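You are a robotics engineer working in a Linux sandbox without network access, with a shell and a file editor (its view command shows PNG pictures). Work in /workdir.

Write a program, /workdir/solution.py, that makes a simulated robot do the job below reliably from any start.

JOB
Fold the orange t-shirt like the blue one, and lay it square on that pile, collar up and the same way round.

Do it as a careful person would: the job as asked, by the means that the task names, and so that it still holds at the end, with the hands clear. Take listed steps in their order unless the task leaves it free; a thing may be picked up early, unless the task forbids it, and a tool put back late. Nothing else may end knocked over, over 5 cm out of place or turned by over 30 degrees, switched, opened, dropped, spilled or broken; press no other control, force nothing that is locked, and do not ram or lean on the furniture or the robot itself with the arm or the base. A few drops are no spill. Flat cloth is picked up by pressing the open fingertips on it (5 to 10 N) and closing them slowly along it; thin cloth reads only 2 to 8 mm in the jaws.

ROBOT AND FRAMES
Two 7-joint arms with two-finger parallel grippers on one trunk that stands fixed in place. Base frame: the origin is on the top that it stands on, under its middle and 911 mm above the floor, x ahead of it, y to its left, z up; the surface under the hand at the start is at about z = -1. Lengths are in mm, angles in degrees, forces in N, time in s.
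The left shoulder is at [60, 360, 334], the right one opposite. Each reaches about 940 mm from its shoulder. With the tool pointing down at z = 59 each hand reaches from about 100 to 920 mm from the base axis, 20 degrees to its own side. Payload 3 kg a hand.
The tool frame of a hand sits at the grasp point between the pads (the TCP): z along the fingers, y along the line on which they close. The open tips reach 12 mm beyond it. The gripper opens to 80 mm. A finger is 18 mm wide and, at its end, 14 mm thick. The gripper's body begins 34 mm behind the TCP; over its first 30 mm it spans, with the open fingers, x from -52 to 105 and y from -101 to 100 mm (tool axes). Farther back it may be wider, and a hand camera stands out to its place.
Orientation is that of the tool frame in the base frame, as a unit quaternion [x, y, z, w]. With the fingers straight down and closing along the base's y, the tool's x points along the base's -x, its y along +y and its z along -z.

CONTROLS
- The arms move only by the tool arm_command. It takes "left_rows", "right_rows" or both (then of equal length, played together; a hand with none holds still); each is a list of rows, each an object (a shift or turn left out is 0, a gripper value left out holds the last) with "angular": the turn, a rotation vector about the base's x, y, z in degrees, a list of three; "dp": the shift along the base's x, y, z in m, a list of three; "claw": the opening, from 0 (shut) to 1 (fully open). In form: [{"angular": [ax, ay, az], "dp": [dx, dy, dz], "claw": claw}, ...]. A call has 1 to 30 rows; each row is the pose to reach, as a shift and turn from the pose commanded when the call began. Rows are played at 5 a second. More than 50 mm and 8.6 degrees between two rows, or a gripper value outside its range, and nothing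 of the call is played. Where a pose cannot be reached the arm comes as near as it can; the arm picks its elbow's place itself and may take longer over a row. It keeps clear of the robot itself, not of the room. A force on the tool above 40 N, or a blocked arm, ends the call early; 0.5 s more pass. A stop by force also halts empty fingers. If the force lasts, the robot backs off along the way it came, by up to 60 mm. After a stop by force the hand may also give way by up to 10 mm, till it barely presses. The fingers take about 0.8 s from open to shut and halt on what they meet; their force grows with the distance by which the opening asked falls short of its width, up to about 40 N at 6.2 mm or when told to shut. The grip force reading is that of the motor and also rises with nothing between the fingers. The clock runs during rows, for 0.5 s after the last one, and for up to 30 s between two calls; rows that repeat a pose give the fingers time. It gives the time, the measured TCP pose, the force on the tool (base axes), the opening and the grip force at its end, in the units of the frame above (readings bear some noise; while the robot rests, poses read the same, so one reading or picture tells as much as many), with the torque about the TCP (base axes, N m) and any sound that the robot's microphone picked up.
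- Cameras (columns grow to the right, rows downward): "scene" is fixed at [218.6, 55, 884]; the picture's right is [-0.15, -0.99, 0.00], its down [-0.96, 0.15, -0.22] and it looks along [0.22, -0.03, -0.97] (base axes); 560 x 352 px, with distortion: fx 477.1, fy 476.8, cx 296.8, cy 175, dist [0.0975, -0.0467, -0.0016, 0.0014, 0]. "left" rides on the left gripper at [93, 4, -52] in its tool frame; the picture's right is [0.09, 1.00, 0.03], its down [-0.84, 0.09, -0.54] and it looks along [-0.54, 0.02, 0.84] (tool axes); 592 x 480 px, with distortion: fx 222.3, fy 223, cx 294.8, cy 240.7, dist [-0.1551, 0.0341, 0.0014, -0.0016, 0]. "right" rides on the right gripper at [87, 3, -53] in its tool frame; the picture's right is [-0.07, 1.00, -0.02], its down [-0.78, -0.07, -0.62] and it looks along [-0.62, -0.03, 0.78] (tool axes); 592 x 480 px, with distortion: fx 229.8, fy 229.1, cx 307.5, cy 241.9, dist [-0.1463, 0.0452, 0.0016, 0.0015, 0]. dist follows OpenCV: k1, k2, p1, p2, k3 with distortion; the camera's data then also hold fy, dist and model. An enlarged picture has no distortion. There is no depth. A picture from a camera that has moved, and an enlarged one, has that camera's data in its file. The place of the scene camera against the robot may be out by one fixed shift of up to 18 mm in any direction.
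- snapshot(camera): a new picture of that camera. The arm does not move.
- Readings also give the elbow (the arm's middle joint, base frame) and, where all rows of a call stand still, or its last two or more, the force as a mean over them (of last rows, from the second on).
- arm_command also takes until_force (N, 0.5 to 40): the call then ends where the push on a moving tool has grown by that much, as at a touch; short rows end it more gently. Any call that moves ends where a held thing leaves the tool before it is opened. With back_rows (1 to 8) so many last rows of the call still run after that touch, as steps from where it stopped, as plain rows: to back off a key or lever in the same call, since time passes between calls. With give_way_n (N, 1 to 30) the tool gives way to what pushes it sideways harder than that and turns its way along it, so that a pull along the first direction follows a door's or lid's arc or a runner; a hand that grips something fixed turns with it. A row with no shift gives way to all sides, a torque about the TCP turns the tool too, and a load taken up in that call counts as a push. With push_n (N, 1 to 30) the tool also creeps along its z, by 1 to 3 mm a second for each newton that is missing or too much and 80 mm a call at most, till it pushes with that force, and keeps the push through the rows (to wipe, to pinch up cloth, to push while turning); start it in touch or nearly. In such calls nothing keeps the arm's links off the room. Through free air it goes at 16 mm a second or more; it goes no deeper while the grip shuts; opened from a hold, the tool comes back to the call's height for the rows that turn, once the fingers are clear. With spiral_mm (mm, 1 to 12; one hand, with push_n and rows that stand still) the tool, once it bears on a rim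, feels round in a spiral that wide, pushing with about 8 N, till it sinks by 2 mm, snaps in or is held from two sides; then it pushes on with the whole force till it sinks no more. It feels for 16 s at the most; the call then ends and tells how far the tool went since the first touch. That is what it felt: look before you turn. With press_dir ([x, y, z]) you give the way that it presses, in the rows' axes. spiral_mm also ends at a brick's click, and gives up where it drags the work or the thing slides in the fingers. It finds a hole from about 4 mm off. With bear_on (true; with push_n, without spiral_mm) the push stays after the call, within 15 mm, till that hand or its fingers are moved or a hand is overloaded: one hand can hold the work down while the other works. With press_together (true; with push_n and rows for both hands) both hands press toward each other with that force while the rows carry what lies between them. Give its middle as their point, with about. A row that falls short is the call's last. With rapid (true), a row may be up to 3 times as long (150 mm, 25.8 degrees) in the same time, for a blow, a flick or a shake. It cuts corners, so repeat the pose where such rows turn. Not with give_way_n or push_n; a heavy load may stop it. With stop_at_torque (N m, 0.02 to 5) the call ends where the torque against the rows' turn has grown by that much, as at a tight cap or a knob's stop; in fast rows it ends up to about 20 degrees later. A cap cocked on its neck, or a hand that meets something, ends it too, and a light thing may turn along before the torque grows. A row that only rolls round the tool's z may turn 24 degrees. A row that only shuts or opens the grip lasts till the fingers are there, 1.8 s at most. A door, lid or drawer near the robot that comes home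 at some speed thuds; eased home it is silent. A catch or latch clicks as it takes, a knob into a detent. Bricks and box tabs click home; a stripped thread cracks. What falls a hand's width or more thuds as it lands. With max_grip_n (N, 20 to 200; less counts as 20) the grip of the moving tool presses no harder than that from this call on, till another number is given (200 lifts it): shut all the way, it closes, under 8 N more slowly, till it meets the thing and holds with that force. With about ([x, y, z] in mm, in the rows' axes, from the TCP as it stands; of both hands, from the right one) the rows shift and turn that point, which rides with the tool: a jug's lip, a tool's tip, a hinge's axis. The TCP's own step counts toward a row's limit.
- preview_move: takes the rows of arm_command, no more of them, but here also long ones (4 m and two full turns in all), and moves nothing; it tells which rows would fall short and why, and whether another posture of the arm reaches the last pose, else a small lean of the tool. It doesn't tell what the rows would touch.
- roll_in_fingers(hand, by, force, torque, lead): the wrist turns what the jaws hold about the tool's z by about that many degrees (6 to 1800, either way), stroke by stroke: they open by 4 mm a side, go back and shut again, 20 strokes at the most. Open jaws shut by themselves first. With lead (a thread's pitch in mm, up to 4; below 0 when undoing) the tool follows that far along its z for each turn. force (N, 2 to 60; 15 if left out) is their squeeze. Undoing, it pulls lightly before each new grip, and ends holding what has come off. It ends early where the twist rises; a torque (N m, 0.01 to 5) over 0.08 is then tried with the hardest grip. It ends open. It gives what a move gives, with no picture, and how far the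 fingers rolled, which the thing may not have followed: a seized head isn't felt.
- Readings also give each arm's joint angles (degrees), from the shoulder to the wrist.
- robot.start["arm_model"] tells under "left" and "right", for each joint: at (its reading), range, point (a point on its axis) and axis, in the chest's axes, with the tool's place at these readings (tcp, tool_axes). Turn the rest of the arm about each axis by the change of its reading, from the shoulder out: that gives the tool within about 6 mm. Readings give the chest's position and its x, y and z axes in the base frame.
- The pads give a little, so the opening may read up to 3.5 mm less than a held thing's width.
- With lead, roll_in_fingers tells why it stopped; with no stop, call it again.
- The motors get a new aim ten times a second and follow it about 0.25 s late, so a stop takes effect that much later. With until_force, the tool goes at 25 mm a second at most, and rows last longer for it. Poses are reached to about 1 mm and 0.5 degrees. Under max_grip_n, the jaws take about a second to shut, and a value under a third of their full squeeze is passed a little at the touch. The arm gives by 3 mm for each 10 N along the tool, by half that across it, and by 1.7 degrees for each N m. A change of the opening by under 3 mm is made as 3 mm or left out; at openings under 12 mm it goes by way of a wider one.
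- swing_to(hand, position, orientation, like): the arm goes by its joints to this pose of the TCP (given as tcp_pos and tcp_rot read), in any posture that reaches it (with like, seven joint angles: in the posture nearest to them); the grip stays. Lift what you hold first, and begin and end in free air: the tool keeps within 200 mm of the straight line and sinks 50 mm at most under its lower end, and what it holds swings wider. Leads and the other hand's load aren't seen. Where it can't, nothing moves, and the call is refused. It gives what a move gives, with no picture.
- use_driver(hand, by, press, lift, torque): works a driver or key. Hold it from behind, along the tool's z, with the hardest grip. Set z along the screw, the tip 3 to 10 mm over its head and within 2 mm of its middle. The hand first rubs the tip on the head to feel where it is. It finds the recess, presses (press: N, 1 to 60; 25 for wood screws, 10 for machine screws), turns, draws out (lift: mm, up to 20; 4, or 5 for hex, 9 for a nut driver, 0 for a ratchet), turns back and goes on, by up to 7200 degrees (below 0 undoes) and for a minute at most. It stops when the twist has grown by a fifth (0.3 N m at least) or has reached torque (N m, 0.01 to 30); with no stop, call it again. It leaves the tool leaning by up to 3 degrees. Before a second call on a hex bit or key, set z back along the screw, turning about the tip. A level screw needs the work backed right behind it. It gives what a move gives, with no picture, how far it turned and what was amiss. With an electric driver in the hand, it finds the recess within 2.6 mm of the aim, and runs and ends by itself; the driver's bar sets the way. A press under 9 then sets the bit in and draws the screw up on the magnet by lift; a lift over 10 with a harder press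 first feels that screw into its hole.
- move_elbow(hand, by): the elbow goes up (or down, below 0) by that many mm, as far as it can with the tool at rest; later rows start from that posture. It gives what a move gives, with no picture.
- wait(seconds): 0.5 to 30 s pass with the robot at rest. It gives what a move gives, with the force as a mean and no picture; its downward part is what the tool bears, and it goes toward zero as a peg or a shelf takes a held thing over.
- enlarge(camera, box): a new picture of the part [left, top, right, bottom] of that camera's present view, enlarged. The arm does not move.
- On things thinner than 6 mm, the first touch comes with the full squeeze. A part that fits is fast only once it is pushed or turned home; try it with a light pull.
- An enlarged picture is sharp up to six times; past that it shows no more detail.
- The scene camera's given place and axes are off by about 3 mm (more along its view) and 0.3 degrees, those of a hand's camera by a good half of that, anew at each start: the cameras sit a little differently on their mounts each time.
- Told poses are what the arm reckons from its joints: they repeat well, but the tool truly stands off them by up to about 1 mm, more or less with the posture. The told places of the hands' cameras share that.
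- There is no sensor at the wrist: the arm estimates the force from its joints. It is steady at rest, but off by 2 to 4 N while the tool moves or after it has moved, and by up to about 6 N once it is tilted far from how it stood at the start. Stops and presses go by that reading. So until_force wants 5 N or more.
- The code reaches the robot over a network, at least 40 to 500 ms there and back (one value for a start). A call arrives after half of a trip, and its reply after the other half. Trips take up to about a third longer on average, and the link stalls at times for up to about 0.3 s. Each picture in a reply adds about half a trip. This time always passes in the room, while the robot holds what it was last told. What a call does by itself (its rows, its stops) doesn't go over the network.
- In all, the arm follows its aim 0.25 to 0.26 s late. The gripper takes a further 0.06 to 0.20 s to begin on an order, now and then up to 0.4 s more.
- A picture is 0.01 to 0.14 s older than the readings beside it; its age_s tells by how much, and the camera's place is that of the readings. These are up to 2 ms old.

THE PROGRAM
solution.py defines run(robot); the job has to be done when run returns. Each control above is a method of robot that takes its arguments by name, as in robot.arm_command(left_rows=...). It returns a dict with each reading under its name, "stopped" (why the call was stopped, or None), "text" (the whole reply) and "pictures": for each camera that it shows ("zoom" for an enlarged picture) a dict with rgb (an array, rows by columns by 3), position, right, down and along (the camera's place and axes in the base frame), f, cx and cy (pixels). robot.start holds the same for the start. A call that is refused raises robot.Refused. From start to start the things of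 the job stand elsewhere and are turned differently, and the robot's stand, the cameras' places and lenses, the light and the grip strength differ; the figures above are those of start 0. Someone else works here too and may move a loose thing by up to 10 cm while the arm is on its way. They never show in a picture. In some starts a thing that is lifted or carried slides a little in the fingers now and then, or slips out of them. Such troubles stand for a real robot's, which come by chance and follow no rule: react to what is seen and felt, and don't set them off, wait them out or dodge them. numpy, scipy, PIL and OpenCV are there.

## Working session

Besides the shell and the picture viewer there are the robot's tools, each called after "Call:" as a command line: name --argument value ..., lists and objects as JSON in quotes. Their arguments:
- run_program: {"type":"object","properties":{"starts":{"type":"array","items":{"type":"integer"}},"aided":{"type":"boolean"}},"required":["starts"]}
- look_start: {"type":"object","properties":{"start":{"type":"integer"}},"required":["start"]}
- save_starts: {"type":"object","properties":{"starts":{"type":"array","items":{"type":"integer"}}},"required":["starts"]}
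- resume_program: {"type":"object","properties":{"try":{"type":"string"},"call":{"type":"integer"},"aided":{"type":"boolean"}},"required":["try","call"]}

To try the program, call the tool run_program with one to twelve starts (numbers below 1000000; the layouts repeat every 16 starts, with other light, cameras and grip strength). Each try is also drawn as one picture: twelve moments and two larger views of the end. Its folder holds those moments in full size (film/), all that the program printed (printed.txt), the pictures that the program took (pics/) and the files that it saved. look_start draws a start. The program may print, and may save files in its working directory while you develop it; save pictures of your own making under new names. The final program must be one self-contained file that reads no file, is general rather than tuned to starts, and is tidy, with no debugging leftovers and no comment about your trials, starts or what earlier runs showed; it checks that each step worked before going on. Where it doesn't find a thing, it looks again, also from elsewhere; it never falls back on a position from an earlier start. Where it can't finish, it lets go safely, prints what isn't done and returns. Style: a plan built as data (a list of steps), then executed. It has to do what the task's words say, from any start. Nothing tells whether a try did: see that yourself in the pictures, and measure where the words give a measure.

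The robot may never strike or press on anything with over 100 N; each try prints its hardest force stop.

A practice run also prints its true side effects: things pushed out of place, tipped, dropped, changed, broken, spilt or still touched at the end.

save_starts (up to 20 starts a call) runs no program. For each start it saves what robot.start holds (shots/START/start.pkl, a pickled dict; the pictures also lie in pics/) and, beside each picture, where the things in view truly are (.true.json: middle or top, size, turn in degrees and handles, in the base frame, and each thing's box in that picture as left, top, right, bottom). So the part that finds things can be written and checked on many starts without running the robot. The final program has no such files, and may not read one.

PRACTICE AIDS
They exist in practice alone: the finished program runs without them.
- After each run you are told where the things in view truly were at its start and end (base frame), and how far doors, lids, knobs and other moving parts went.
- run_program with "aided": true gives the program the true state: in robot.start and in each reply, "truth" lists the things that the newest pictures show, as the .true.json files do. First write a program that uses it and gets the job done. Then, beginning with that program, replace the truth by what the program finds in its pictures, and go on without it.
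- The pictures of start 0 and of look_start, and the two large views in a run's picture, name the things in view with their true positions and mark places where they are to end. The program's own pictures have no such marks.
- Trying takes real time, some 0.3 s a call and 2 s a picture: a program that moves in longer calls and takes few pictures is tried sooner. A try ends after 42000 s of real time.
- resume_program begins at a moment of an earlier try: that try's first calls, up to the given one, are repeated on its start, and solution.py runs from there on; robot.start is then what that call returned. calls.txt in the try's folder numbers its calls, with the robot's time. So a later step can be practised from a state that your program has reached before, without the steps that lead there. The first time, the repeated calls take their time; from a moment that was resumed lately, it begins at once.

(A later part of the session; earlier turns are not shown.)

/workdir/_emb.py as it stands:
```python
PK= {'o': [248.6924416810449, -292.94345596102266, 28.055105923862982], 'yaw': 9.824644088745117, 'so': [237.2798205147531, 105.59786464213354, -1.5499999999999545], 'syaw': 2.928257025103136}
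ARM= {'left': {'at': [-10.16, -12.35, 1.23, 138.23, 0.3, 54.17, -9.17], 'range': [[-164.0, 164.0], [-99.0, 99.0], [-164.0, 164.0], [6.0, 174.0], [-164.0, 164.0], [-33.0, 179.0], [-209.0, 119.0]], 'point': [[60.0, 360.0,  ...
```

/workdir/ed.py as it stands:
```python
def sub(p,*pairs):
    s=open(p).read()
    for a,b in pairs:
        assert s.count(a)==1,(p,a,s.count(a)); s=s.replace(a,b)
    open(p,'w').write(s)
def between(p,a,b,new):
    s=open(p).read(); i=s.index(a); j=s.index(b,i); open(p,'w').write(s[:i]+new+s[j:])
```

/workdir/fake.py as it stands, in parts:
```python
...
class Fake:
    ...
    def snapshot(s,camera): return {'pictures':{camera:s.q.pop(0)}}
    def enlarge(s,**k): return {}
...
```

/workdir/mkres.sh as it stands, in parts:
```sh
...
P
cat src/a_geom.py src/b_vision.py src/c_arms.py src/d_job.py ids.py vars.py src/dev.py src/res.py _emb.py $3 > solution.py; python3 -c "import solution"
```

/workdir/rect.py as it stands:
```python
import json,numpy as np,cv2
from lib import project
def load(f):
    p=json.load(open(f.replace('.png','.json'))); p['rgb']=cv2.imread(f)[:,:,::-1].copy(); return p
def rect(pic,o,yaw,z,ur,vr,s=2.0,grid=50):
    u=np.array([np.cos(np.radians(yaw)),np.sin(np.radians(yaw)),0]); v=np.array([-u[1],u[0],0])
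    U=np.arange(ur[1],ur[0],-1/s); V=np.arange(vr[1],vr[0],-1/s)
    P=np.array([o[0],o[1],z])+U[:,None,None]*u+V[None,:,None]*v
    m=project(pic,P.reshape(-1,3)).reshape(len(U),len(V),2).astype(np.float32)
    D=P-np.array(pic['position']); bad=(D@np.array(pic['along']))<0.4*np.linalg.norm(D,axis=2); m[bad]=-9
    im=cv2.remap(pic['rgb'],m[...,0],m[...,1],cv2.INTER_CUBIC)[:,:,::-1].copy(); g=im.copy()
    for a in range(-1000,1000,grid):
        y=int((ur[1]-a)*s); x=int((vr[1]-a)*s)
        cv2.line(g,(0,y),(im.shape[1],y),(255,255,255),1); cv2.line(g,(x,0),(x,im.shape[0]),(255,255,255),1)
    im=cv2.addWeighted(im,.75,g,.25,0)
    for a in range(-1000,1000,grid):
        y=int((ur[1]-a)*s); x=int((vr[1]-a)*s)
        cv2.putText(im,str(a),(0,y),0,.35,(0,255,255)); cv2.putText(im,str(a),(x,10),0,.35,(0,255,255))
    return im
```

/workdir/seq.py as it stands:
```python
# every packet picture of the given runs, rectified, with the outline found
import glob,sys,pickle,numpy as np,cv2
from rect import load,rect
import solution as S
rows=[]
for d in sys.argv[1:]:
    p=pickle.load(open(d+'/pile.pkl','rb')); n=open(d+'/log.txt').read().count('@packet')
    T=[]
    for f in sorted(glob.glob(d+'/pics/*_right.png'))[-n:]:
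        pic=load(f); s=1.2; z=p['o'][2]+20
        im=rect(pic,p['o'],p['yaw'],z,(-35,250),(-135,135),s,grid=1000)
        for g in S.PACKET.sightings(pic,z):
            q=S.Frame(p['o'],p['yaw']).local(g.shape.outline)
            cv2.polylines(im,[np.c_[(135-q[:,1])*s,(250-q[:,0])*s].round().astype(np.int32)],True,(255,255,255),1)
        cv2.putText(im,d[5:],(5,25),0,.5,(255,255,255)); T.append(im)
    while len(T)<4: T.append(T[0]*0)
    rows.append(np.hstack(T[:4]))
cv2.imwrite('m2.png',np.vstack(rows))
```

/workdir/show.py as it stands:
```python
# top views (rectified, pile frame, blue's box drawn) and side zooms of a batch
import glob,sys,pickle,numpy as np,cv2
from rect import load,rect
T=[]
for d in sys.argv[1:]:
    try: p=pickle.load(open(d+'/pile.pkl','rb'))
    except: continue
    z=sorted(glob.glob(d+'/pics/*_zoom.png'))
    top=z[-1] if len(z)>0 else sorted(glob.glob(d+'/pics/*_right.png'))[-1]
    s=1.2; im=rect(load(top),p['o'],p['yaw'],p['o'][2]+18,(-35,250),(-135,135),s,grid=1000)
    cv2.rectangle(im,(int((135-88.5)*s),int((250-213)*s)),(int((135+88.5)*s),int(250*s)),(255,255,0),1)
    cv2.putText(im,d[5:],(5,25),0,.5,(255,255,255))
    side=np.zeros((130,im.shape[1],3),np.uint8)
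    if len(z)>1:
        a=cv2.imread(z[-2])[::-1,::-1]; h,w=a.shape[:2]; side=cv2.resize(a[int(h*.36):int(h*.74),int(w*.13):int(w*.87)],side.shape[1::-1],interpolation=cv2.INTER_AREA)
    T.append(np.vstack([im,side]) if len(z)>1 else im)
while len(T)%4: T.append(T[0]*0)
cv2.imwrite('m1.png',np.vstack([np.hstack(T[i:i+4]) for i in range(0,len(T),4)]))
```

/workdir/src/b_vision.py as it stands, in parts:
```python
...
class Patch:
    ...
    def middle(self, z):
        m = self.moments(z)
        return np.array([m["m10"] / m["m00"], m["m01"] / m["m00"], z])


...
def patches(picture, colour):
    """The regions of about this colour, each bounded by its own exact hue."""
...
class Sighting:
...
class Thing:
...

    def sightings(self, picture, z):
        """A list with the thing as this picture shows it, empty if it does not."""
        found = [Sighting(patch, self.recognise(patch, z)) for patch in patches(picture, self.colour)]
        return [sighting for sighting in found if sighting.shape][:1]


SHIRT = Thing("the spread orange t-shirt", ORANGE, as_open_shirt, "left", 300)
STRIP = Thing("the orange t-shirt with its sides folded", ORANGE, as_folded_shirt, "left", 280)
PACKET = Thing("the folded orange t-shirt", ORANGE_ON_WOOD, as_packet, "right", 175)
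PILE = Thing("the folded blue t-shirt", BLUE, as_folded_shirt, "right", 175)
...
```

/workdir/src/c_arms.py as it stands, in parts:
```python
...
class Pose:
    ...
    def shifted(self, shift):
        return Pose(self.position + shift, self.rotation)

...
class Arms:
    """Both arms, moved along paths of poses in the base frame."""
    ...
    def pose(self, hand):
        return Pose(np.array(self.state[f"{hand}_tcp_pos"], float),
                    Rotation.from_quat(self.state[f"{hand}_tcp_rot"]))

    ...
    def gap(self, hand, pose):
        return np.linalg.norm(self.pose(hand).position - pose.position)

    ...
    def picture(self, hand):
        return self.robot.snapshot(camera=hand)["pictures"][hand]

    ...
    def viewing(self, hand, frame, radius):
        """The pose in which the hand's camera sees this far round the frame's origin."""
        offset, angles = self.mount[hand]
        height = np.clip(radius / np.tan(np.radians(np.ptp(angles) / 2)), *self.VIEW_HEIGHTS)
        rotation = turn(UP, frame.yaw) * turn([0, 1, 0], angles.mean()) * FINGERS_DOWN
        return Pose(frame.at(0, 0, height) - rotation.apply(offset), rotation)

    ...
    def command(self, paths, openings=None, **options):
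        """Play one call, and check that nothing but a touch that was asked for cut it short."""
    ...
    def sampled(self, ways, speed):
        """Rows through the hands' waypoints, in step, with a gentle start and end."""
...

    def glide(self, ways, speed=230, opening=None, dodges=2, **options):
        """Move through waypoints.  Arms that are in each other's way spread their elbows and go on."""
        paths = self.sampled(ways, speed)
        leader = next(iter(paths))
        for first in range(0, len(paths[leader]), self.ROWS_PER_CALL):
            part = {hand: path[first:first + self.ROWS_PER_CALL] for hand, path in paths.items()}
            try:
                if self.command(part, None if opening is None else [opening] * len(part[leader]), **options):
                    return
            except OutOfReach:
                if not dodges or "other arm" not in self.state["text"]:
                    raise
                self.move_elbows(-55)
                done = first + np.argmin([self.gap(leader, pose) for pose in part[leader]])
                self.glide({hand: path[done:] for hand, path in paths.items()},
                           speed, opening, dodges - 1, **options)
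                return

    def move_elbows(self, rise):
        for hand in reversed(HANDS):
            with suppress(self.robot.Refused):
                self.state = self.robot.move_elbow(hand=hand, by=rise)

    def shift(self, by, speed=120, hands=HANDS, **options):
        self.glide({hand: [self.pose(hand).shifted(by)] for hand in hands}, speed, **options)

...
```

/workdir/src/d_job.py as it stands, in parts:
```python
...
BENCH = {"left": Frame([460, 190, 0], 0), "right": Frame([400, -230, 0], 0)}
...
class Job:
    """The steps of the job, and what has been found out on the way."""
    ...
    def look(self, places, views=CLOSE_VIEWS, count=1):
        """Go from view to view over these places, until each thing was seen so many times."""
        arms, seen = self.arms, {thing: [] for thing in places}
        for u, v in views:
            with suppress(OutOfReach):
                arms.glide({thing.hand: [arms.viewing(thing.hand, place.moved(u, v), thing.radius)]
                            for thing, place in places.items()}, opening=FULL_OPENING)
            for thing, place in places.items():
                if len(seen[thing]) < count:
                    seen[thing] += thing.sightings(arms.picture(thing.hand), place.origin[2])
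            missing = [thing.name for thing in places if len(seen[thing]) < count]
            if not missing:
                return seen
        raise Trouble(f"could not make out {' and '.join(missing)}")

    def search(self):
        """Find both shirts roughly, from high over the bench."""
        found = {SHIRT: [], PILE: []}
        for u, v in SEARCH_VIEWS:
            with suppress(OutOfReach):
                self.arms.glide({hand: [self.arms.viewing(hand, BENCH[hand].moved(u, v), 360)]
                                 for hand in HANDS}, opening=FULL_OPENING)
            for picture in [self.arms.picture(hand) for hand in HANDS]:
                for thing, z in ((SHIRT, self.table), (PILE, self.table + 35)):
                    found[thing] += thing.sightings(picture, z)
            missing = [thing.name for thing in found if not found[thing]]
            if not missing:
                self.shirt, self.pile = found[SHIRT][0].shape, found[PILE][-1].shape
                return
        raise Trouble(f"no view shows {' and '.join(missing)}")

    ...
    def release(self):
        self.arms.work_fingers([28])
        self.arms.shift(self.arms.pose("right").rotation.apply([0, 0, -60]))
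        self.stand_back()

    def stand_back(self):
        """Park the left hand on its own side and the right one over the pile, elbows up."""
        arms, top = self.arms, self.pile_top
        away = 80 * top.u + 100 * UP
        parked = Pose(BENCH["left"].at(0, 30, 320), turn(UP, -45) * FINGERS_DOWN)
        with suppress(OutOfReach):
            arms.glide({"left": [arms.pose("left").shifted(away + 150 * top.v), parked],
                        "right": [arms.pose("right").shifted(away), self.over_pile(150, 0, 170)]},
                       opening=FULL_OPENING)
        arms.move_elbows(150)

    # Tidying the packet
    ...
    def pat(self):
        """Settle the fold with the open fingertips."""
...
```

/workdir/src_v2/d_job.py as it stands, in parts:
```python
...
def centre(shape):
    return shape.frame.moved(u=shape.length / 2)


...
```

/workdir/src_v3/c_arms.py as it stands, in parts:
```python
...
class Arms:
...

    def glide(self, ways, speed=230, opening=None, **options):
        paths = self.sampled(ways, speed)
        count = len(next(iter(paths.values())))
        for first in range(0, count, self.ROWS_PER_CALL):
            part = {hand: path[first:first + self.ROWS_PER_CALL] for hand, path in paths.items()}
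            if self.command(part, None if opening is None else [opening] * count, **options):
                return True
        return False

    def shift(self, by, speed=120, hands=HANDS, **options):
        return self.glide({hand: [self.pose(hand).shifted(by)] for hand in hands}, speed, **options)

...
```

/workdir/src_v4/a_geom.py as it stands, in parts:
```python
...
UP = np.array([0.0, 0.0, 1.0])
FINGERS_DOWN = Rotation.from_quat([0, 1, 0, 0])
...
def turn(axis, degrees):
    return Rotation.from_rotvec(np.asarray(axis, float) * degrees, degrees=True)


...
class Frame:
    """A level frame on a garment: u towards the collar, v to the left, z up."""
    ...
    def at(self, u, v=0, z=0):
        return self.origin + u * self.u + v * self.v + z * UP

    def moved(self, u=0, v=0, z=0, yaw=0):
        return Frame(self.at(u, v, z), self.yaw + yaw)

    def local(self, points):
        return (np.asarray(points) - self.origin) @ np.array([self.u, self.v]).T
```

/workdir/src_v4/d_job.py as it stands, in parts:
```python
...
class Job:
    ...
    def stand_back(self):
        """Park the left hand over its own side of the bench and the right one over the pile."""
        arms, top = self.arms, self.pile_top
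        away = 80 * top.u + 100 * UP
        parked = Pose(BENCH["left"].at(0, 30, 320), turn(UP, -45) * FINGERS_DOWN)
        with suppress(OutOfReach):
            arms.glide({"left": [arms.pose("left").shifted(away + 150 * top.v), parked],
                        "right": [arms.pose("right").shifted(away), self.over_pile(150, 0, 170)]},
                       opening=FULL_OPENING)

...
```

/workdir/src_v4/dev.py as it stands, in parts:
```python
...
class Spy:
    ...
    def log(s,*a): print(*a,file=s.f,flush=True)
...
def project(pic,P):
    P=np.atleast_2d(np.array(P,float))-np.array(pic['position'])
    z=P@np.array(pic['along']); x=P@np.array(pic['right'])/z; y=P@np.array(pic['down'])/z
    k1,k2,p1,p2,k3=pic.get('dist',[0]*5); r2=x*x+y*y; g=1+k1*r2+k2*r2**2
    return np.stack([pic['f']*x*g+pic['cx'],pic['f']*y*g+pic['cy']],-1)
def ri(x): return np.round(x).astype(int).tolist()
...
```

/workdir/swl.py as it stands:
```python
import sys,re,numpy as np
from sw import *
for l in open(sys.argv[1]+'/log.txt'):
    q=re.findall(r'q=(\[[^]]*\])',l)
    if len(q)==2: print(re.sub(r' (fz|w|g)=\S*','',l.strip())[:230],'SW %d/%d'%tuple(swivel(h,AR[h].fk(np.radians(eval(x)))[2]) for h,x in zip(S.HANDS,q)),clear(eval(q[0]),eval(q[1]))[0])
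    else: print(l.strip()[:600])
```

Call:
run_program --starts '[188,187,208,194,195,196,198,200,201,205,206,207]'

```text
start 188: the program ran to its end; ended at 142 s after 72 calls; force stops 0; side effects: none; picture: runs/034_start188/film.png
truly, at the start (base frame, mm): orange t-shirt middle [463.0, 142.0, 0.0], its own corners (two of the hem, then the upper outer ends) [[220.0, 291.0, 0.0], [244.0, -41.0, 0.0], [596.0, -101.0, 0.0], [558.0, 401.0, 3.0]], the middle of its top edge [665.0, 157.0, 0.0], 100% lying open; splint basket middle [596.0, 519.0, 40.0], turned -88.0 degrees; folded blue t-shirt middle [294.0, -202.0, 35.0]; folded yellow t-shirt middle [290.0, -209.0, 16.0]; linen board middle [294.0, -206.0, 2.0], turned -80.0 degrees
truly, at the end (base frame, mm): orange t-shirt middle [277.0, -200.0, 55.0], its own corners (two of the hem, then the upper outer ends) [[380.0, -157.0, 54.0], [386.0, -217.0, 53.0], [292.0, -133.0, 57.0], [336.0, -217.0, 54.0]], the middle of its top edge [385.0, -179.0, 59.0], 26% lying open; folded blue t-shirt middle [294.0, -202.0, 34.0]; folded yellow t-shirt middle [290.0, -209.0, 15.0]; linen board middle [294.0, -206.0, 2.0], turned -80.0 degrees; splint basket middle [596.0, 519.0, 40.0], turned -88.0 degrees
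truly, parts that move: peninsula drawer slides from 0 (shut) to 382 (open) mm: -0 at the start, -0 to -0 on the way, -0 at the end
The orange t-shirt lies folded on the pile.

start 187: the program ran to its end; ended at 194 s after 82 calls; force stops 0; side effects: none; picture: runs/034_start187/film.png
truly, at the start (base frame, mm): orange t-shirt middle [463.0, 176.0, 2.0], its own corners (two of the hem, then the upper outer ends) [[200.0, 285.0, 1.0], [275.0, -39.0, 2.0], [632.0, -44.0, 2.0], [517.0, 447.0, 7.0]], the middle of its top edge [660.0, 222.0, 1.0], 100% lying open; splint basket middle [605.0, 577.0, 42.0], turned -80.0 degrees; folded blue t-shirt middle [320.0, -235.0, 37.0]; cider vinegar bottle middle [900.0, 16.0, 106.0], turned -67.0 degrees; folded yellow t-shirt middle [314.0, -241.0, 17.0]; coffee strainer middle [819.0, 359.0, 21.0], turned 33.0 degrees; linen board middle [318.0, -239.0, 3.0], turned -92.0 degrees
truly, at the end (base frame, mm): orange t-shirt middle [308.0, -238.0, 56.0], its own corners (two of the hem, then the upper outer ends) [[410.0, -232.0, 57.0], [410.0, -259.0, 67.0], [356.0, -187.0, 61.0], [358.0, -294.0, 56.0]], the middle of its top edge [417.0, -238.0, 59.0], 25% lying open; folded blue t-shirt middle [319.0, -236.0, 35.0]; folded yellow t-shirt middle [314.0, -241.0, 16.0]; linen board middle [318.0, -239.0, 3.0], turned -92.0 degrees
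truly, parts that move: peninsula drawer slides from 0 (shut) to 382 (open) mm: 59 at the start, 59 to 59 on the way, 59 at the end
The orange t-shirt lies folded on the pile.

start 208: the program ran to its end; ended at 110 s after 56 calls; force stops 0; side effects: none; picture: runs/034_start208/film.png
truly, at the start (base frame, mm): orange t-shirt middle [419.0, 2.0, 1.0], its own corners (two of the hem, then the upper outer ends) [[226.0, 212.0, 1.0], [158.0, -114.0, 1.0], [479.0, -269.0, 2.0], [582.0, 225.0, 2.0]], the middle of its top edge [617.0, -40.0, 1.0], 100% lying open; splint basket middle [729.0, 423.0, 42.0], turned -102.0 degrees; cider vinegar bottle middle [799.0, -216.0, 106.0], turned 175.0 degrees; coffee strainer middle [854.0, 162.0, 21.0], turned 10.0 degrees
truly, at the end (base frame, mm): orange t-shirt middle [297.0, -354.0, 56.0], its own corners (two of the hem, then the upper outer ends) [[404.0, -384.0, 54.0], [377.0, -431.0, 60.0], [352.0, -301.0, 65.0], [315.0, -428.0, 56.0]], the middle of its top edge [397.0, -403.0, 57.0], 26% lying open; folded blue t-shirt middle [308.0, -364.0, 35.0]; folded yellow t-shirt middle [301.0, -367.0, 16.0]; linen board middle [306.0, -367.0, 3.0], turned -118.0 degrees; splint basket middle [729.0, 423.0, 42.0], turned -102.0 degrees
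truly, parts that move: peninsula drawer slides from 0 (shut) to 382 (open) mm: -0 at the start, -0 to -0 on the way, -0 at the end
The orange t-shirt lies folded on the pile.

start 194: the program ran to its end; ended at 107 s after 56 calls; force stops 0; side effects: none; picture: runs/034_start194/film.png
truly, at the start (base frame, mm): orange t-shirt middle [533.0, 180.0, 0.0], its own corners (two of the hem, then the upper outer ends) [[271.0, 294.0, -1.0], [342.0, -30.0, 5.0], [698.0, -42.0, 0.0], [591.0, 451.0, 0.0]], the middle of its top edge [731.0, 223.0, -1.0], 100% lying open; splint basket middle [598.0, 645.0, 40.0], turned -71.0 degrees; folded blue t-shirt middle [312.0, -174.0, 35.0]; folded yellow t-shirt middle [310.0, -182.0, 15.0]; linen board middle [313.0, -178.0, 1.0], turned -64.0 degrees
truly, at the end (base frame, mm): orange t-shirt middle [292.0, -182.0, 55.0], its own corners (two of the hem, then the upper outer ends) [[374.0, -105.0, 55.0], [407.0, -150.0, 60.0], [282.0, -122.0, 57.0], [344.0, -238.0, 57.0]], the middle of its top edge [394.0, -133.0, 58.0], 26% lying open; folded blue t-shirt middle [312.0, -174.0, 33.0]; folded yellow t-shirt middle [310.0, -182.0, 15.0]; linen board middle [313.0, -178.0, 1.0], turned -64.0 degrees
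truly, parts that move: peninsula drawer slides from 0 (shut) to 382 (open) mm: -0 at the start, -0 to -0 on the way, -0 at the end
The orange t-shirt lies folded on the pile.

start 195: the program ran to its end; ended at 119 s after 56 calls; force stops 0; side effects: none; picture: runs/034_start195/film.png
truly, at the start (base frame, mm): orange t-shirt middle [490.0, 261.0, -6.0], its own corners (two of the hem, then the upper outer ends) [[224.0, 365.0, -6.0], [306.0, 42.0, -6.0], [662.0, 44.0, -5.0], [539.0, 533.0, -5.0]], the middle of its top edge [686.0, 310.0, -6.0], 100% lying open; splint basket middle [484.0, 674.0, 35.0], turned -54.0 degrees; folded blue t-shirt middle [452.0, -212.0, 30.0]; folded yellow t-shirt middle [448.0, -220.0, 10.0]; linen board middle [452.0, -216.0, -4.0], turned -77.0 degrees; spreader disc middle [706.0, 489.0, 2.0], turned -30.0 degrees
truly, at the end (base frame, mm): orange t-shirt middle [435.0, -217.0, 49.0], its own corners (two of the hem, then the upper outer ends) [[532.0, -142.0, 48.0], [556.0, -216.0, 53.0], [440.0, -147.0, 53.0], [477.0, -284.0, 58.0]], the middle of its top edge [540.0, -191.0, 49.0], 26% lying open; folded blue t-shirt middle [452.0, -212.0, 28.0]; folded yellow t-shirt middle [448.0, -220.0, 10.0]; linen board middle [452.0, -216.0, -4.0], turned -77.0 degrees
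truly, parts that move: peninsula drawer slides from 0 (shut) to 382 (open) mm: -0 at the start, -0 to -0 on the way, -0 at the end
The orange t-shirt lies folded on the pile.

start 196: the program ran to its end; ended at 108 s after 56 calls; force stops 0; side effects: none; picture: runs/034_start196/film.png
truly, at the start (base frame, mm): orange t-shirt middle [479.0, 158.0, -7.0], its own corners (two of the hem, then the upper outer ends) [[266.0, 348.0, -8.0], [231.0, 17.0, -7.0], [567.0, -104.0, -7.0], [619.0, 398.0, -7.0]], the middle of its top edge [681.0, 138.0, -8.0], 100% lying open; splint basket middle [528.0, 573.0, 33.0], turned -89.0 degrees; green goblet middle [912.0, 73.0, 66.0], turned 48.0 degrees; coffee strainer middle [784.0, 420.0, 12.0], turned -3.0 degrees; spreader disc middle [777.0, 288.0, 0.0], turned -3.0 degrees; folded blue t-shirt middle [355.0, -274.0, 28.0]
truly, at the end (base frame, mm): orange t-shirt middle [342.0, -273.0, 47.0], its own corners (two of the hem, then the upper outer ends) [[440.0, -224.0, 48.0], [454.0, -274.0, 51.0], [362.0, -205.0, 52.0], [402.0, -318.0, 48.0]], the middle of its top edge [450.0, -259.0, 53.0], 25% lying open; folded blue t-shirt middle [354.0, -274.0, 26.0]; folded yellow t-shirt middle [350.0, -281.0, 7.0]; linen board middle [354.0, -278.0, -6.0], turned -82.0 degrees
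truly, parts that move: peninsula drawer slides from 0 (shut) to 382 (open) mm: -0 at the start, -0 to -0 on the way, -0 at the end
The orange t-shirt lies folded on the pile.

start 198: the program ran to its end; ended at 116 s after 56 calls; force stops 0; side effects: none; picture: runs/034_start198/film.png
truly, at the start (base frame, mm): orange t-shirt middle [435.0, 202.0, -4.0], its own corners (two of the hem, then the upper outer ends) [[196.0, 358.0, -4.0], [211.0, 26.0, -4.0], [560.0, -45.0, -3.0], [538.0, 459.0, -4.0]], the middle of its top edge [637.0, 211.0, -4.0], 100% lying open; splint basket middle [459.0, 671.0, 36.0], turned -70.0 degrees; folded blue t-shirt middle [385.0, -180.0, 31.0]; folded yellow t-shirt middle [379.0, -186.0, 12.0]; linen board middle [383.0, -184.0, -2.0], turned -88.0 degrees; oregano shaker middle [860.0, 108.0, 40.0], turned -24.0 degrees; coffee strainer middle [737.0, 447.0, 16.0], turned 7.0 degrees
truly, at the end (base frame, mm): orange t-shirt middle [371.0, -175.0, 51.0], its own corners (two of the hem, then the upper outer ends) [[477.0, -139.0, 48.0], [483.0, -201.0, 54.0], [392.0, -105.0, 53.0], [416.0, -234.0, 51.0]], the middle of its top edge [483.0, -165.0, 49.0], 26% lying open; folded blue t-shirt middle [384.0, -180.0, 30.0]; folded yellow t-shirt middle [379.0, -186.0, 11.0]; linen board middle [383.0, -184.0, -2.0], turned -88.0 degrees; spreader disc middle [752.0, 316.0, 4.0], turned 7.0 degrees
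truly, parts that move: peninsula drawer slides from 0 (shut) to 382 (open) mm: 44.4 at the start, 44.4 to 44.4 on the way, 44.4 at the end
The orange t-shirt lies folded on the pile.

start 200: the program ran to its end; ended at 213 s after 90 calls; force stops 0; side effects: none; picture: runs/034_start200/film.png
truly, at the start (base frame, mm): orange t-shirt middle [446.0, 263.0, -7.0], its own corners (two of the hem, then the upper outer ends) [[172.0, 345.0, -7.0], [281.0, 30.0, -7.0], [636.0, 62.0, -6.0], [472.0, 539.0, -6.0]], the middle of its top edge [637.0, 329.0, -7.0], 100% lying open; folded blue t-shirt middle [423.0, -164.0, 29.0]; folded yellow t-shirt middle [419.0, -171.0, 9.0]; linen board middle [423.0, -168.0, -5.0], turned -80.0 degrees; splint basket middle [451.0, 669.0, 34.0], turned -91.0 degrees; cider vinegar bottle middle [900.0, 139.0, 98.0], turned -178.0 degrees
truly, at the end (base frame, mm): orange t-shirt middle [412.0, -162.0, 51.0], its own corners (two of the hem, then the upper outer ends) [[515.0, -134.0, 46.0], [518.0, -160.0, 61.0], [429.0, -106.0, 58.0], [469.0, -193.0, 52.0]], the middle of its top edge [518.0, -144.0, 47.0], 23% lying open; folded blue t-shirt middle [423.0, -164.0, 27.0]; folded yellow t-shirt middle [419.0, -171.0, 8.0]; linen board middle [423.0, -168.0, -5.0], turned -80.0 degrees
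truly, parts that move: peninsula drawer slides from 0 (shut) to 382 (open) mm: -0 at the start, -0 to -0 on the way, -0 at the end
The orange t-shirt lies folded on the pile.

start 201: the program ran to its end; ended at 116 s after 56 calls; force stops 0; side effects: none; picture: runs/034_start201/film.png
truly, at the start (base frame, mm): orange t-shirt middle [519.0, 161.0, -1.0], its own corners (two of the hem, then the upper outer ends) [[299.0, 343.0, -2.0], [276.0, 11.0, -1.0], [616.0, -99.0, -1.0], [650.0, 405.0, -1.0]], the middle of its top edge [721.0, 147.0, -2.0], 100% lying open; folded blue t-shirt middle [320.0, -224.0, 34.0]; splint basket middle [557.0, 637.0, 39.0], turned -67.0 degrees; folded yellow t-shirt middle [312.0, -228.0, 14.0]; linen board middle [317.0, -227.0, 0.0], turned -114.0 degrees
truly, at the end (base frame, mm): orange t-shirt middle [298.0, -219.0, 54.0], its own corners (two of the hem, then the upper outer ends) [[410.0, -234.0, 52.0], [377.0, -280.0, 60.0], [354.0, -174.0, 60.0], [287.0, -304.0, 54.0]], the middle of its top edge [408.0, -252.0, 52.0], 27% lying open; folded blue t-shirt middle [319.0, -224.0, 32.0]; linen board middle [317.0, -227.0, 0.0], turned -114.0 degrees
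truly, parts that move: peninsula drawer slides from 0 (shut) to 382 (open) mm: -0 at the start, -0 to -0 on the way, -0 at the end
The orange t-shirt lies folded on the pile.

start 205: the program ran to its end; ended at 125 s after 56 calls; force stops 0; side effects: none; picture: runs/034_start205/film.png
truly, at the start (base frame, mm): orange t-shirt middle [487.0, 278.0, 0.0], its own corners (two of the hem, then the upper outer ends) [[253.0, 441.0, -1.0], [258.0, 108.0, 0.0], [605.0, 28.0, 0.0], [598.0, 532.0, 0.0]], the middle of its top edge [690.0, 281.0, -1.0], 100% lying open; splint basket middle [458.0, 649.0, 40.0], turned -81.0 degrees; folded blue t-shirt middle [320.0, -128.0, 35.0]; folded yellow t-shirt middle [316.0, -136.0, 15.0]; linen board middle [319.0, -133.0, 2.0], turned -78.0 degrees
truly, at the end (base frame, mm): orange t-shirt middle [308.0, -134.0, 55.0], its own corners (two of the hem, then the upper outer ends) [[414.0, -85.0, 58.0], [431.0, -132.0, 61.0], [316.0, -70.0, 60.0], [342.0, -212.0, 56.0]], the middle of its top edge [415.0, -113.0, 61.0], 25% lying open; folded blue t-shirt middle [319.0, -129.0, 33.0]; folded yellow t-shirt middle [315.0, -136.0, 15.0]; linen board middle [319.0, -133.0, 2.0], turned -78.0 degrees
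truly, parts that move: peninsula drawer slides from 0 (shut) to 382 (open) mm: -0 at the start, -0 to -0 on the way, -0 at the end
The orange t-shirt lies folded on the pile.

start 206: the program ran to its end; ended at 114 s after 56 calls; force stops 0; side effects: none; picture: runs/034_start206/film.png
truly, at the start (base frame, mm): orange t-shirt middle [533.0, 76.0, 2.0], its own corners (two of the hem, then the upper outer ends) [[389.0, 322.0, 1.0], [253.0, 18.0, 2.0], [535.0, -202.0, 2.0], [740.0, 259.0, 2.0]], the middle of its top edge [718.0, -7.0, 1.0], 100% lying open; folded blue t-shirt middle [304.0, -207.0, 37.0]; linen board middle [301.0, -210.0, 4.0], turned -114.0 degrees; nutmeg shaker middle [279.0, 523.0, 46.0], turned -121.0 degrees; splint basket middle [745.0, 513.0, 42.0], turned -79.0 degrees
truly, at the end (base frame, mm): orange t-shirt middle [284.0, -198.0, 57.0], its own corners (two of the hem, then the upper outer ends) [[389.0, -216.0, 57.0], [373.0, -267.0, 59.0], [340.0, -152.0, 61.0], [301.0, -270.0, 57.0]], the middle of its top edge [386.0, -246.0, 58.0], 26% lying open; folded blue t-shirt middle [303.0, -207.0, 36.0]; linen board middle [301.0, -210.0, 4.0], turned -114.0 degrees
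truly, parts that move: peninsula drawer slides from 0 (shut) to 382 (open) mm: -0 at the start, -0 to -0 on the way, -0 at the end
The orange t-shirt lies folded on the pile.

start 207: the program ran to its end; ended at 115 s after 56 calls; force stops 0; side effects: none; picture: runs/034_start207/film.png
truly, at the start (base frame, mm): orange t-shirt middle [435.0, 119.0, -5.0], its own corners (two of the hem, then the upper outer ends) [[262.0, 345.0, -5.0], [165.0, 26.0, -5.0], [472.0, -156.0, -4.0], [618.0, 327.0, -4.0]], the middle of its top edge [629.0, 60.0, -5.0], 100% lying open; corn relish jar middle [839.0, -92.0, 54.0], turned 176.0 degrees; splint basket middle [688.0, 487.0, 36.0], turned -96.0 degrees; spreader disc middle [860.0, 102.0, 3.0], turned -8.0 degrees
truly, at the end (base frame, mm): orange t-shirt middle [297.0, -294.0, 51.0], its own corners (two of the hem, then the upper outer ends) [[400.0, -281.0, 51.0], [404.0, -317.0, 56.0], [331.0, -235.0, 54.0], [363.0, -321.0, 56.0]], the middle of its top edge [404.0, -275.0, 55.0], 26% lying open; folded blue t-shirt middle [315.0, -299.0, 29.0]; folded yellow t-shirt middle [310.0, -305.0, 10.0]; linen board middle [314.0, -303.0, -3.0], turned -87.0 degrees
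truly, parts that move: peninsula drawer slides from 0 (shut) to 382 (open) mm: 27.6 at the start, 27.6 to 27.6 on the way, 27.6 at the end
The orange t-shirt lies folded on the pile.
```

```bash
cd /workdir && python3 show.py runs/034*; for d in runs/034*; do echo $d $(python3 swl.py $d | sed -n '/measure_strip/,/@lay/p' | grep '^#' | awk '{print $(NF-1)":"$NF}') reach:$(grep -c "out of reach" $d/log.txt); grep '^@' $d/log.txt | grep -E 'packet|measure_strip' | uniq | head -n -1; done
```

```text
runs/034_start187 0/1:264 10/1:285 38/1:310 52/3:164 32/5:60 32/4:67 32/4:67 51/3:62 36/3:65 49/1:58 reach:4
@measure_strip r [-78, -79, -79, -86, -78] l [74, 78, 80, 80, 79] L 442
@packet edges [[-2, -13], [5, -2]] size (222, 191) pile (215, 180) bulge [10, 6]
runs/034_start188 0/0:233 10/0:245 38/0:276 52/1:166 35/4:64 35/4:62 35/4:57 51/2:68 25/1:66 43/0:55 reach:2
@measure_strip r [-82, -81, -80, -83, -76] l [81, 81, 80, 78, 79] L 442
@packet edges [[-15, -7], [4, 4]] size (231, 188) pile (213, 177) bulge [7, 4]
runs/034_start194 0/0:188 10/0:210 38/0:237 52/2:165 42/4:58 40/4:65 40/4:62 51/4:67 18/0:47 21/0:48 reach:2
@measure_strip r [-80, -83, -80, -79, -77] l [78, 81, 83, 76, 76] L 443
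@packet edges [[-12, 2], [1, -1]] size (228, 177) pile (215, 180) bulge [5, 2]
runs/034_start195 0/0:199 10/0:213 38/0:249 51/3:164 34/5:65 35/5:63 35/5:61 51/5:67 37/0:42 24/0:41 reach:2
@measure_strip r [-77, -79, -81, -84, -80] l [78, 80, 81, 79, 78] L 438
@packet edges [[-7, 0], [-2, 5]] size (222, 187) pile (217, 182) bulge [4, 4]
runs/034_start196 0/5:279 10/5:291 38/5:333 50/0:169 38/0:62 37/0:65 36/0:65 51/0:72 34/4:51 42/0:42 reach:2
@measure_strip r [-78, -82, -83, -83, -80] l [78, 81, 83, 81, 80] L 444
@packet edges [[-9, -3], [6, 8]] size (229, 191) pile (215, 180) bulge [1, 6]
runs/034_start198 0/1:198 10/1:211 38/1:250 54/0:171 34/2:74 35/2:63 35/2:62 54/1:64 37/0:74 32/0:66 reach:2
@measure_strip r [-81, -80, -82, -84, -78] l [76, 79, 82, 79, 79] L 443
@packet edges [[-8, 2], [8, 3]] size (230, 180) pile (214, 180) bulge [6, 5]
runs/034_start200 0/0:161 10/0:173 38/0:217 57/3:159 12/3:72 12/3:66 12/3:66 46/3:70 26/0:52 12/0:63 reach:8
@measure_strip r [-81, -82, -80, -80, -75] l [78, 80, 82, 74, 75] L 439
@packet edges [[-141, -314], [-145, -361]] size (211, 133) pile (214, 180) bulge [2, 85]
@packet edges [[-141, -319], [-146, -361]] size (210, 137) pile (214, 180) bulge [6, 86]
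@packet edges [[-141, -319], [-145, -362]] size (210, 137) pile (214, 180) bulge [7, 86]
runs/034_start201 0/5:307 10/5:319 38/5:359 50/0:167 41/1:65 40/1:59 40/1:64 50/1:69 48/9:76 58/2:71 reach:2
@measure_strip r [-80, -81, -83, -82, -79] l [77, 80, 84, 79, 80] L 444
@packet edges [[-14, -1], [0, -3]] size (231, 183) pile (218, 184) bulge [2, 12]
runs/034_start205 0/0:156 10/0:178 38/0:217 57/3:165 46/5:58 46/5:62 46/5:66 57/4:66 28/0:67 25/0:65 reach:2
@measure_strip r [-79, -81, -81, -86, -78] l [76, 80, 83, 80, 79] L 445
@packet edges [[-3, -4], [7, -3]] size (224, 181) pile (215, 181) bulge [5, 8]
runs/034_start206 0/3:289 10/3:301 38/3:338 52/0:171 49/0:62 49/0:64 49/0:64 52/0:70 49/9:64 57/4:74 reach:2
@measure_strip r [-77, -81, -83, -82, -80] l [78, 81, 82, 82, 83] L 439
@packet edges [[-14, -3], [0, -1]] size (232, 186) pile (217, 183) bulge [2, 3]
runs/034_start207 0/13:311 10/13:324 38/13:365 52/0:175 38/-4:73 37/-4:66 37/-4:60 53/0:68 34/18:69 51/5:60 reach:2
@measure_strip r [-80, -81, -82, -82, -77] l [75, 80, 84, 82, 81] L 441
@packet edges [[-9, 4], [-3, 11]] size (223, 189) pile (217, 182) bulge [6, 8]
runs/034_start208 0/-4:390 10/-4:404 38/-4:445 49/-5:164 39/6:72 39/5:64 39/5:71 49/-6:67 49/5:49 61/2:56 reach:2
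@measure_strip r [-80, -80, -81, -85, -78] l [77, 80, 82, 80, 79] L 444
@packet edges [[-11, -3], [5, 6]] size (232, 190) pile (216, 181) bulge [8, 6]
```

View /workdir/m1.png

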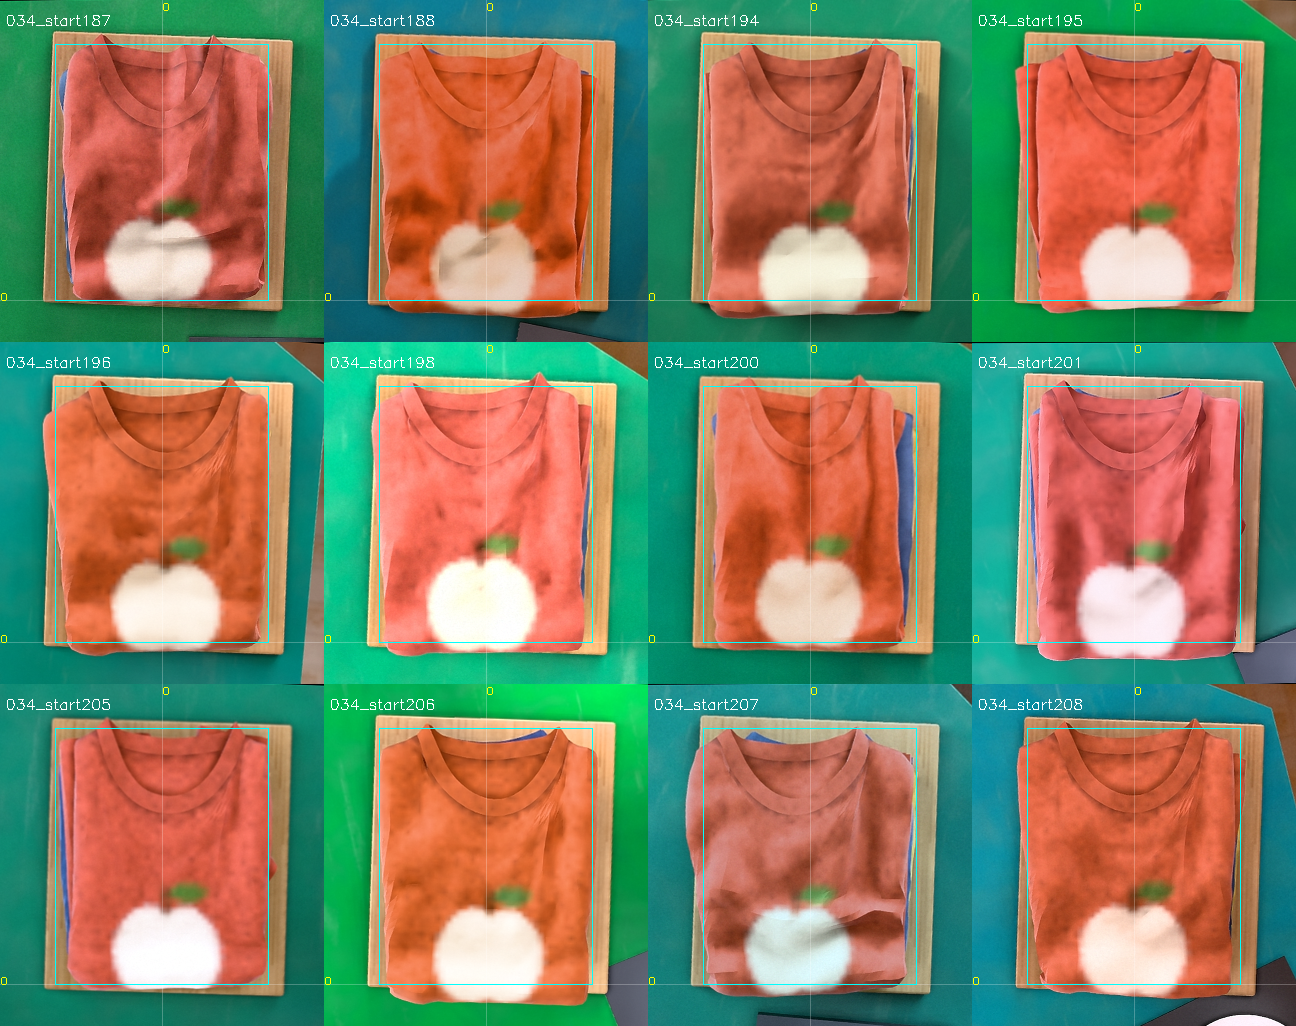

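```bash
cd /workdir && cat src/res.py xs.py x3.py ids.py vars.py; cut -c1-110 runs/034_start207/calls.txt | sed -n '34,56p'; python3 swl.py runs/034_start207 | sed -n '/bring_to_pile/,$p' | cut -c1-220
```

```text
# ---- resume experiment
def tlog(spy,f,tag,cam='left'):
    spy.snapshot(camera=cam); T=spy.truth.get('orange t-shirt')
    l3=lambda P: ri(np.c_[np.atleast_2d(f.local(P)),np.atleast_2d(P)[:,2]-f.origin[2]])
    spy.log('@'+tag,'corn',ri(f.local(T['corners'])),'own',l3(T['own_corners']),'neck',l3(T['neck']),'top',round(T['top_z']-f.origin[2]))
class Sh:
    def __init__(s,f,L,W): s.frame=f; s.length=L; s.W=W; s.centre=f.moved(u=L/2)
    def width(s,*a): return s.W
def setup(robot):
    spy=Spy(robot); st=dict(robot.start); st['arm_model']=ARM; spy.start=st
    Arms.camera_mount=lambda s,h: (np.array([88,0,-52]),np.array([-15,50]))
    job=Job(spy); job.table=PK['o'][2]-43; job.pile=Sh(Frame(PK['o'],PK['yaw']),214,177); job.strip=Sh(Frame(PK['so'],PK['syaw']),440,165)
    return spy,job,job.arms
class Sh:
    def __init__(s,f,L,W): s.frame=f; s.length=L; s.W=W; s.centre=f.moved(u=L/2)
    def width(s,*a): return s.W
def setup(robot):
    spy=Spy(robot); st=dict(robot.start); st['arm_model']=ARM; spy.start=st
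    Arms.camera_mount=lambda s,h: (np.array([88,0,-52]),np.array([-15,50]))
    job=Job(spy); job.table=PK['o'][2]-43; job.pile=Sh(Frame(PK['o'],PK['yaw']),214,177); job.strip=Sh(Frame(PK['so'],PK['syaw']),440,165)
    return spy,job,job.arms
def run(robot):
    spy,job,a=setup(robot); f=job.pile.frame; job.strip.length=437; job.strip.W=159
    def bl(tag):
        spy.snapshot(camera='right'); B=spy.truth.get('folded blue t-shirt'); T=spy.truth['orange t-shirt']
        l3=lambda P: ri(np.c_[np.atleast_2d(f.local(P)),np.atleast_2d(P)[:,2]-f.origin[2]])
        spy.log('@'+tag,l3(B['centre']) if B else '',l3(B['corners']) if B else '','hem',l3(T['own_corners'][:2]),'neck',l3(T['neck']))
    bl('start')
    top, length = job.pile_top, job.pile.length
    u, z, lean = job.release_point()
    first = job.aloft(top, [(length + 45, job.hanging - 14), (length - 20, job.hanging - 26)], stretch=2)
    last = job.crosswise(top, [(u + 65, 125, 0.65 * lean), (u + 18, z + 35, 0.95 * lean), (u, z, lean)], stretch=2)
    for i in range(5):
        job.carry({h:[(first[h]+last[h])[i]] for h in HANDS},75); bl(f'p{i}')
    job.release(); bl('rel'); job.pat(); bl('pat')
    a.glide({'right':[a.viewing('right',job.pile.centre.moved(z=20),175)]},opening=80); tlog(spy,f,'end','right'); bl('end')
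IDS={(218.6, 55.0, 884.0): 0, (645.3, 203.6, 910.1): 16, (200.1, 1.3, 923.3): 32, (343.2, 36.3, 887.6): 48, (300.7, 49.7, 876.4): 1, (578.9, 170.4, 924.3): 17, (671.6, 339.9, 883.6): 2, (263.9, 363.5, 911.8): 18, (595.8, 349.5, 876.4): 3, (47.3, 225.8, 843.1): 4, (250.9, 46.5, 862.3): 20, (248.6, 243.8, 886.5): 36, (370.0, 174.0, 924.4): 52, (129.3, 198.6, 909.2): 68, (100.9, 264.2, 836.6): 84, (166.2, 274.0, 888.3): 100, (289.9, 297.9, 864.2): 5, (369.8, 186.0, 921.9): 6, (295.0, 282.5, 876.6): 7, (479.7, 116.3, 887.0): 23, (133.1, 152.3, 838.4): 8, (312.2, 357.6, 930.7): 24, (280.8, 67.1, 900.9): 9, (289.1, 31.1, 862.0): 10, (205.5, 222.7, 929.6): 11, (299.4, 321.6, 931.9): 12, (193.9, 368.8, 961.3): 13, (398.3, 191.3, 919.3): 29, (563.1, 78.4, 964.8): 14, (245.1, 281.5, 901.0): 30, (255.0, 332.7, 881.9): 15, (610.1, 74.5, 895.8): 31}
VARS={}
34 66.8 s arm_command
35 70.5 s arm_command
36 74.3 s arm_command
37 74.5 s snapshot
38 74.9 s snapshot
39 81.0 s arm_command
40 86.7 s arm_command
41 88.4 s arm_command
42 92.9 s arm_command
43 93.9 s move_elbow
44 95.6 s move_elbow
45 97.7 s arm_command
46 100.6 s arm_command
47 102.3 s arm_command
48 103.6 s arm_command
49 106.5 s arm_command
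50 108.2 s arm_command
51 110.4 s arm_command
52 112.1 s arm_command
53 112.3 s snapshot
54 113.8 s arm_command
55 114.1 s snapshot
56 114.5 s enlarge
@bring_to_pile moved 7 [8.9, 8.1]
#39 t=81.0 L [ 251 -233   90] q=[6, 62, 60, 116, -30, 26, -5] R [ 263 -366   90] q=[44, -8, -47, 169, -13, 49, -85] SW 51/5 60
@lay [51, 46, 32]
#40 t=86.7 L [ 251 -233   89] q=[6, 62, 60, 116, -30, 26, -5] R [ 263 -366   90] q=[44, -8, -47, 169, -13, 49, -85] SW 51/5 60
#41 t=88.4 L [ 282 -230  140] q=[1, 59, 65, 115, -27, 33, -6] R [ 294 -363  141] q=[43, -17, -46, 164, -16, 62, -81] SW 51/12 72
#42 t=92.9 L [460 220 321] q=[-94, 43, 121, 140, -38, 70, 5] R [ 355 -291  214] q=[24, -34, -13, 170, -10, 45, 15] SW 41/7 343
#43 t=93.9 L [460 220 321] q=[-94, 43, 121, 140, -38, 70, 5] R [ 355 -291  214] q=[24, -34, -13, 170, -10, 45, 15] right hand out of reach, approached as far as the arm can: row 1 SW 41/7 343
#44 t=95.6 L [460 220 321] q=[-126, 25, 148, 142, -15, 60, -14] R [ 355 -291  214] q=[24, -34, -13, 170, -10, 45, 15] left hand out of reach, approached as far as the arm can: row 1 SW 15/7 342
#45 t=97.7 L [460 220 321] q=[-126, 25, 148, 142, -15, 60, -14] R [ 241 -280  104] q=[34, -9, -16, 169, 6, 54, 8] SW 15/2 318
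#46 t=100.6 L [460 220 321] q=[-126, 25, 148, 142, -15, 60, -14] R [ 234 -279   64] q=[35, 1, -15, 169, 13, 44, 3] SW 15/0 321
#47 t=102.3 L [460 220 321] q=[-126, 25, 148, 142, -15, 60, -14] R [ 241 -280  104] q=[33, -9, -16, 169, 6, 54, 8] SW 15/2 320
#48 t=103.6 L [460 220 321] q=[-126, 25, 148, 142, -15, 60, -14] R [ 245 -323  104] q=[27, -9, -19, 170, -1, 55, 5] SW 15/2 354
#49 t=106.5 L [460 220 321] q=[-126, 25, 148, 142, -15, 60, -14] R [ 238 -323   64] q=[29, 1, -19, 170, 4, 45, 1] SW 15/0 357
#50 t=108.2 L [460 220 321] q=[-126, 25, 148, 142, -15, 60, -14] R [ 245 -322  104] q=[27, -9, -19, 170, 0, 55, 4] SW 15/2 353
#51 t=110.4 L [460 220 321] q=[-126, 25, 147, 142, -15, 60, -14] R [ 355 -291  215] q=[26, -34, -15, 169, -12, 46, 16] SW 15/8 345
#52 t=112.1 L [460 220 321] q=[-126, 25, 147, 142, -15, 60, -14] R [ 376 -284  336] q=[30, -28, -16, 142, -3, 84, 13] SW 15/9 318
@packet edges [[-9, 4], [-3, 11]] size (223, 189) pile (217, 182) bulge [6, 8]
#54 t=113.8 L [460 220 321] q=[-126, 25, 147, 142, -15, 60, -14] R [ 376 -284  336] q=[30, -28, -16, 142, -3, 85, 13] SW 15/9 319
@packet edges [[-9, 4], [-3, 12]] size (223, 189) pile (217, 182) bulge [6, 7]
```

```bash
cd /workdir && python3 - <<'P'
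from ed import *
between('src/c_arms.py',"    def glide(","    def shift(self, by",'''    def glide(self, ways, speed=230, opening=None, **options):
        """Move through waypoints."""
        paths = self.sampled(ways, speed)
        count = len(next(iter(paths.values())))
        for first in range(0, count, self.ROWS_PER_CALL):
            self.command({hand: path[first:first + self.ROWS_PER_CALL] for hand, path in paths.items()},
                         None if opening is None else [opening] * count, **options)
            if self.state["stopped"]:
                return

''')
sub('src/d_job.py',
("        arms.move_elbows(150)\n",""),
("Park the left hand on its own side and the right one over the pile, elbows up.","Park the left hand over its own side of the bench and the right one over the pile."),
("thing.sightings(arms.picture(thing.hand), place.origin[2])","thing.sightings(arms.picture(thing.hand), place, 200)"),
("""                for thing, z in ((SHIRT, self.table), (PILE, self.table + 35)):
                    found[thing] += thing.sightings(picture, z)
""","""                for thing, z in ((SHIRT, self.table), (PILE, self.table + 35)):
                    found[thing] += thing.sightings(picture, BENCH[thing.hand].moved(z=z), 700)
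"""))
between('src/b_vision.py',"    def sightings(","\n\nSHIRT = Thing",'''    def sightings(self, picture, place, within):
        """A list with the thing as this picture shows it nearest to the place, empty if it does not."""
        z = place.origin[2]

        def distance(patch):
            return np.linalg.norm(patch.middle(z) - place.origin)

        for patch in sorted(patches(picture, self.colour), key=distance):
            shape = distance(patch) < within and self.recognise(patch, z)
            if shape:
                return [Sighting(patch, shape)]
        return []
''')
P
sed -i 's/S.PACKET.sightings(pic,z)/S.PACKET.sightings(pic,S.Frame(p["o"],p["yaw"]).moved(u=107,z=20),200)/' seq.py
cat > src/res.py <<'P'

# ---- resume experiment
def tlog(spy,f,tag):
    T=spy.truth.get('orange t-shirt')
    if not T: return
    l3=lambda P: ri(np.c_[np.atleast_2d(f.local(P)),np.atleast_2d(P)[:,2]-f.origin[2]])
    spy.log('@'+tag,'corn',l3(T['corners']),'neck',l3(T['neck']),'top',round(T['top_z']-f.origin[2]))
class Sh:
    def __init__(s,f,L,W): s.frame=f; s.length=L; s.W=W; s.centre=f.moved(u=L/2)
    def width(s,*a): return s.W
def setup(robot):
    spy=Spy(robot); st=dict(robot.start); st['arm_model']=ARM; spy.start=st
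    Arms.camera_mount=lambda s,h: (np.array([88,0,-52]),np.array([-15,50]))
    job=Job(spy); job.table=PK['o'][2]-43; job.pile=Sh(Frame(PK['o'],PK['yaw']),214,177); job.strip=Sh(Frame(PK['so'],PK['syaw']),441,164)
    return spy,job,job.arms
def zoom(spy,job,cam):
    f=job.pile.frame; a=job.arms; t=a.pose(cam)
    spy.snapshot(camera=cam)
    box=[f.at(u,v,z) for u in (-30,240) for v in (-115,115) for z in (-25,55)]
    q=project(spy.pics[cam],box); lo=np.maximum(q.min(0),0); hi=np.minimum(q.max(0),[591,479])
    spy.enlarge(camera=cam,box=[int(lo[0]),int(lo[1]),int(hi[0]),int(hi[1])])
def sideview(spy,job,tag):
    f=job.pile_top; a=job.arms
    p=Pose(f.at(110,215,85),turn(f.u,-35)*turn(UP,f.yaw-90)*FINGERS_DOWN)
    with suppress(Trouble):
        if a.gap('left',p)>30: a.glide({'left':[p.shifted(100*UP),p]},opening=80)
    zoom(spy,job,'left'); tlog(spy,job.pile.frame,tag)
def topview(spy,job,tag):
    a=job.arms; a.glide({'right':[a.viewing('right',job.pile.centre.moved(z=20),175)]},opening=80); zoom(spy,job,'right'); tlog(spy,job.pile.frame,tag)
P
cat > x4.py <<'P'
def run(robot):
    spy,job,a=setup(robot)
    job.release(); sideview(spy,job,'rel'); topview(spy,job,'rel'); job.pat(); sideview(spy,job,'pat'); topview(spy,job,'pat')
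P
cat > zs.py <<'P'
import sys,glob,cv2,numpy as np
R=[]
for d in sys.argv[1:]:
    T=[]
    for f in sorted(glob.glob(d+'/pics/*_zoom.png')):
        a=cv2.imread(f)[::-1,::-1]; T.append(cv2.resize(a,(int(a.shape[1]*260/a.shape[0]),260),interpolation=cv2.INTER_AREA))
    R.append(np.hstack(T))
w=max(r.shape[1] for r in R); cv2.imwrite('m2.png',np.vstack([np.pad(r,((0,0),(0,w-r.shape[1]),(0,0))) for r in R]))
P
ls shots; sh mkres.sh 034_start207 11 x4.py
```

```text
0
1
10
100
11
12
13
14
15
16
17
18
2
20
23
24
29
3
30
31
32
36
4
48
5
52
6
68
7
8
84
9
```

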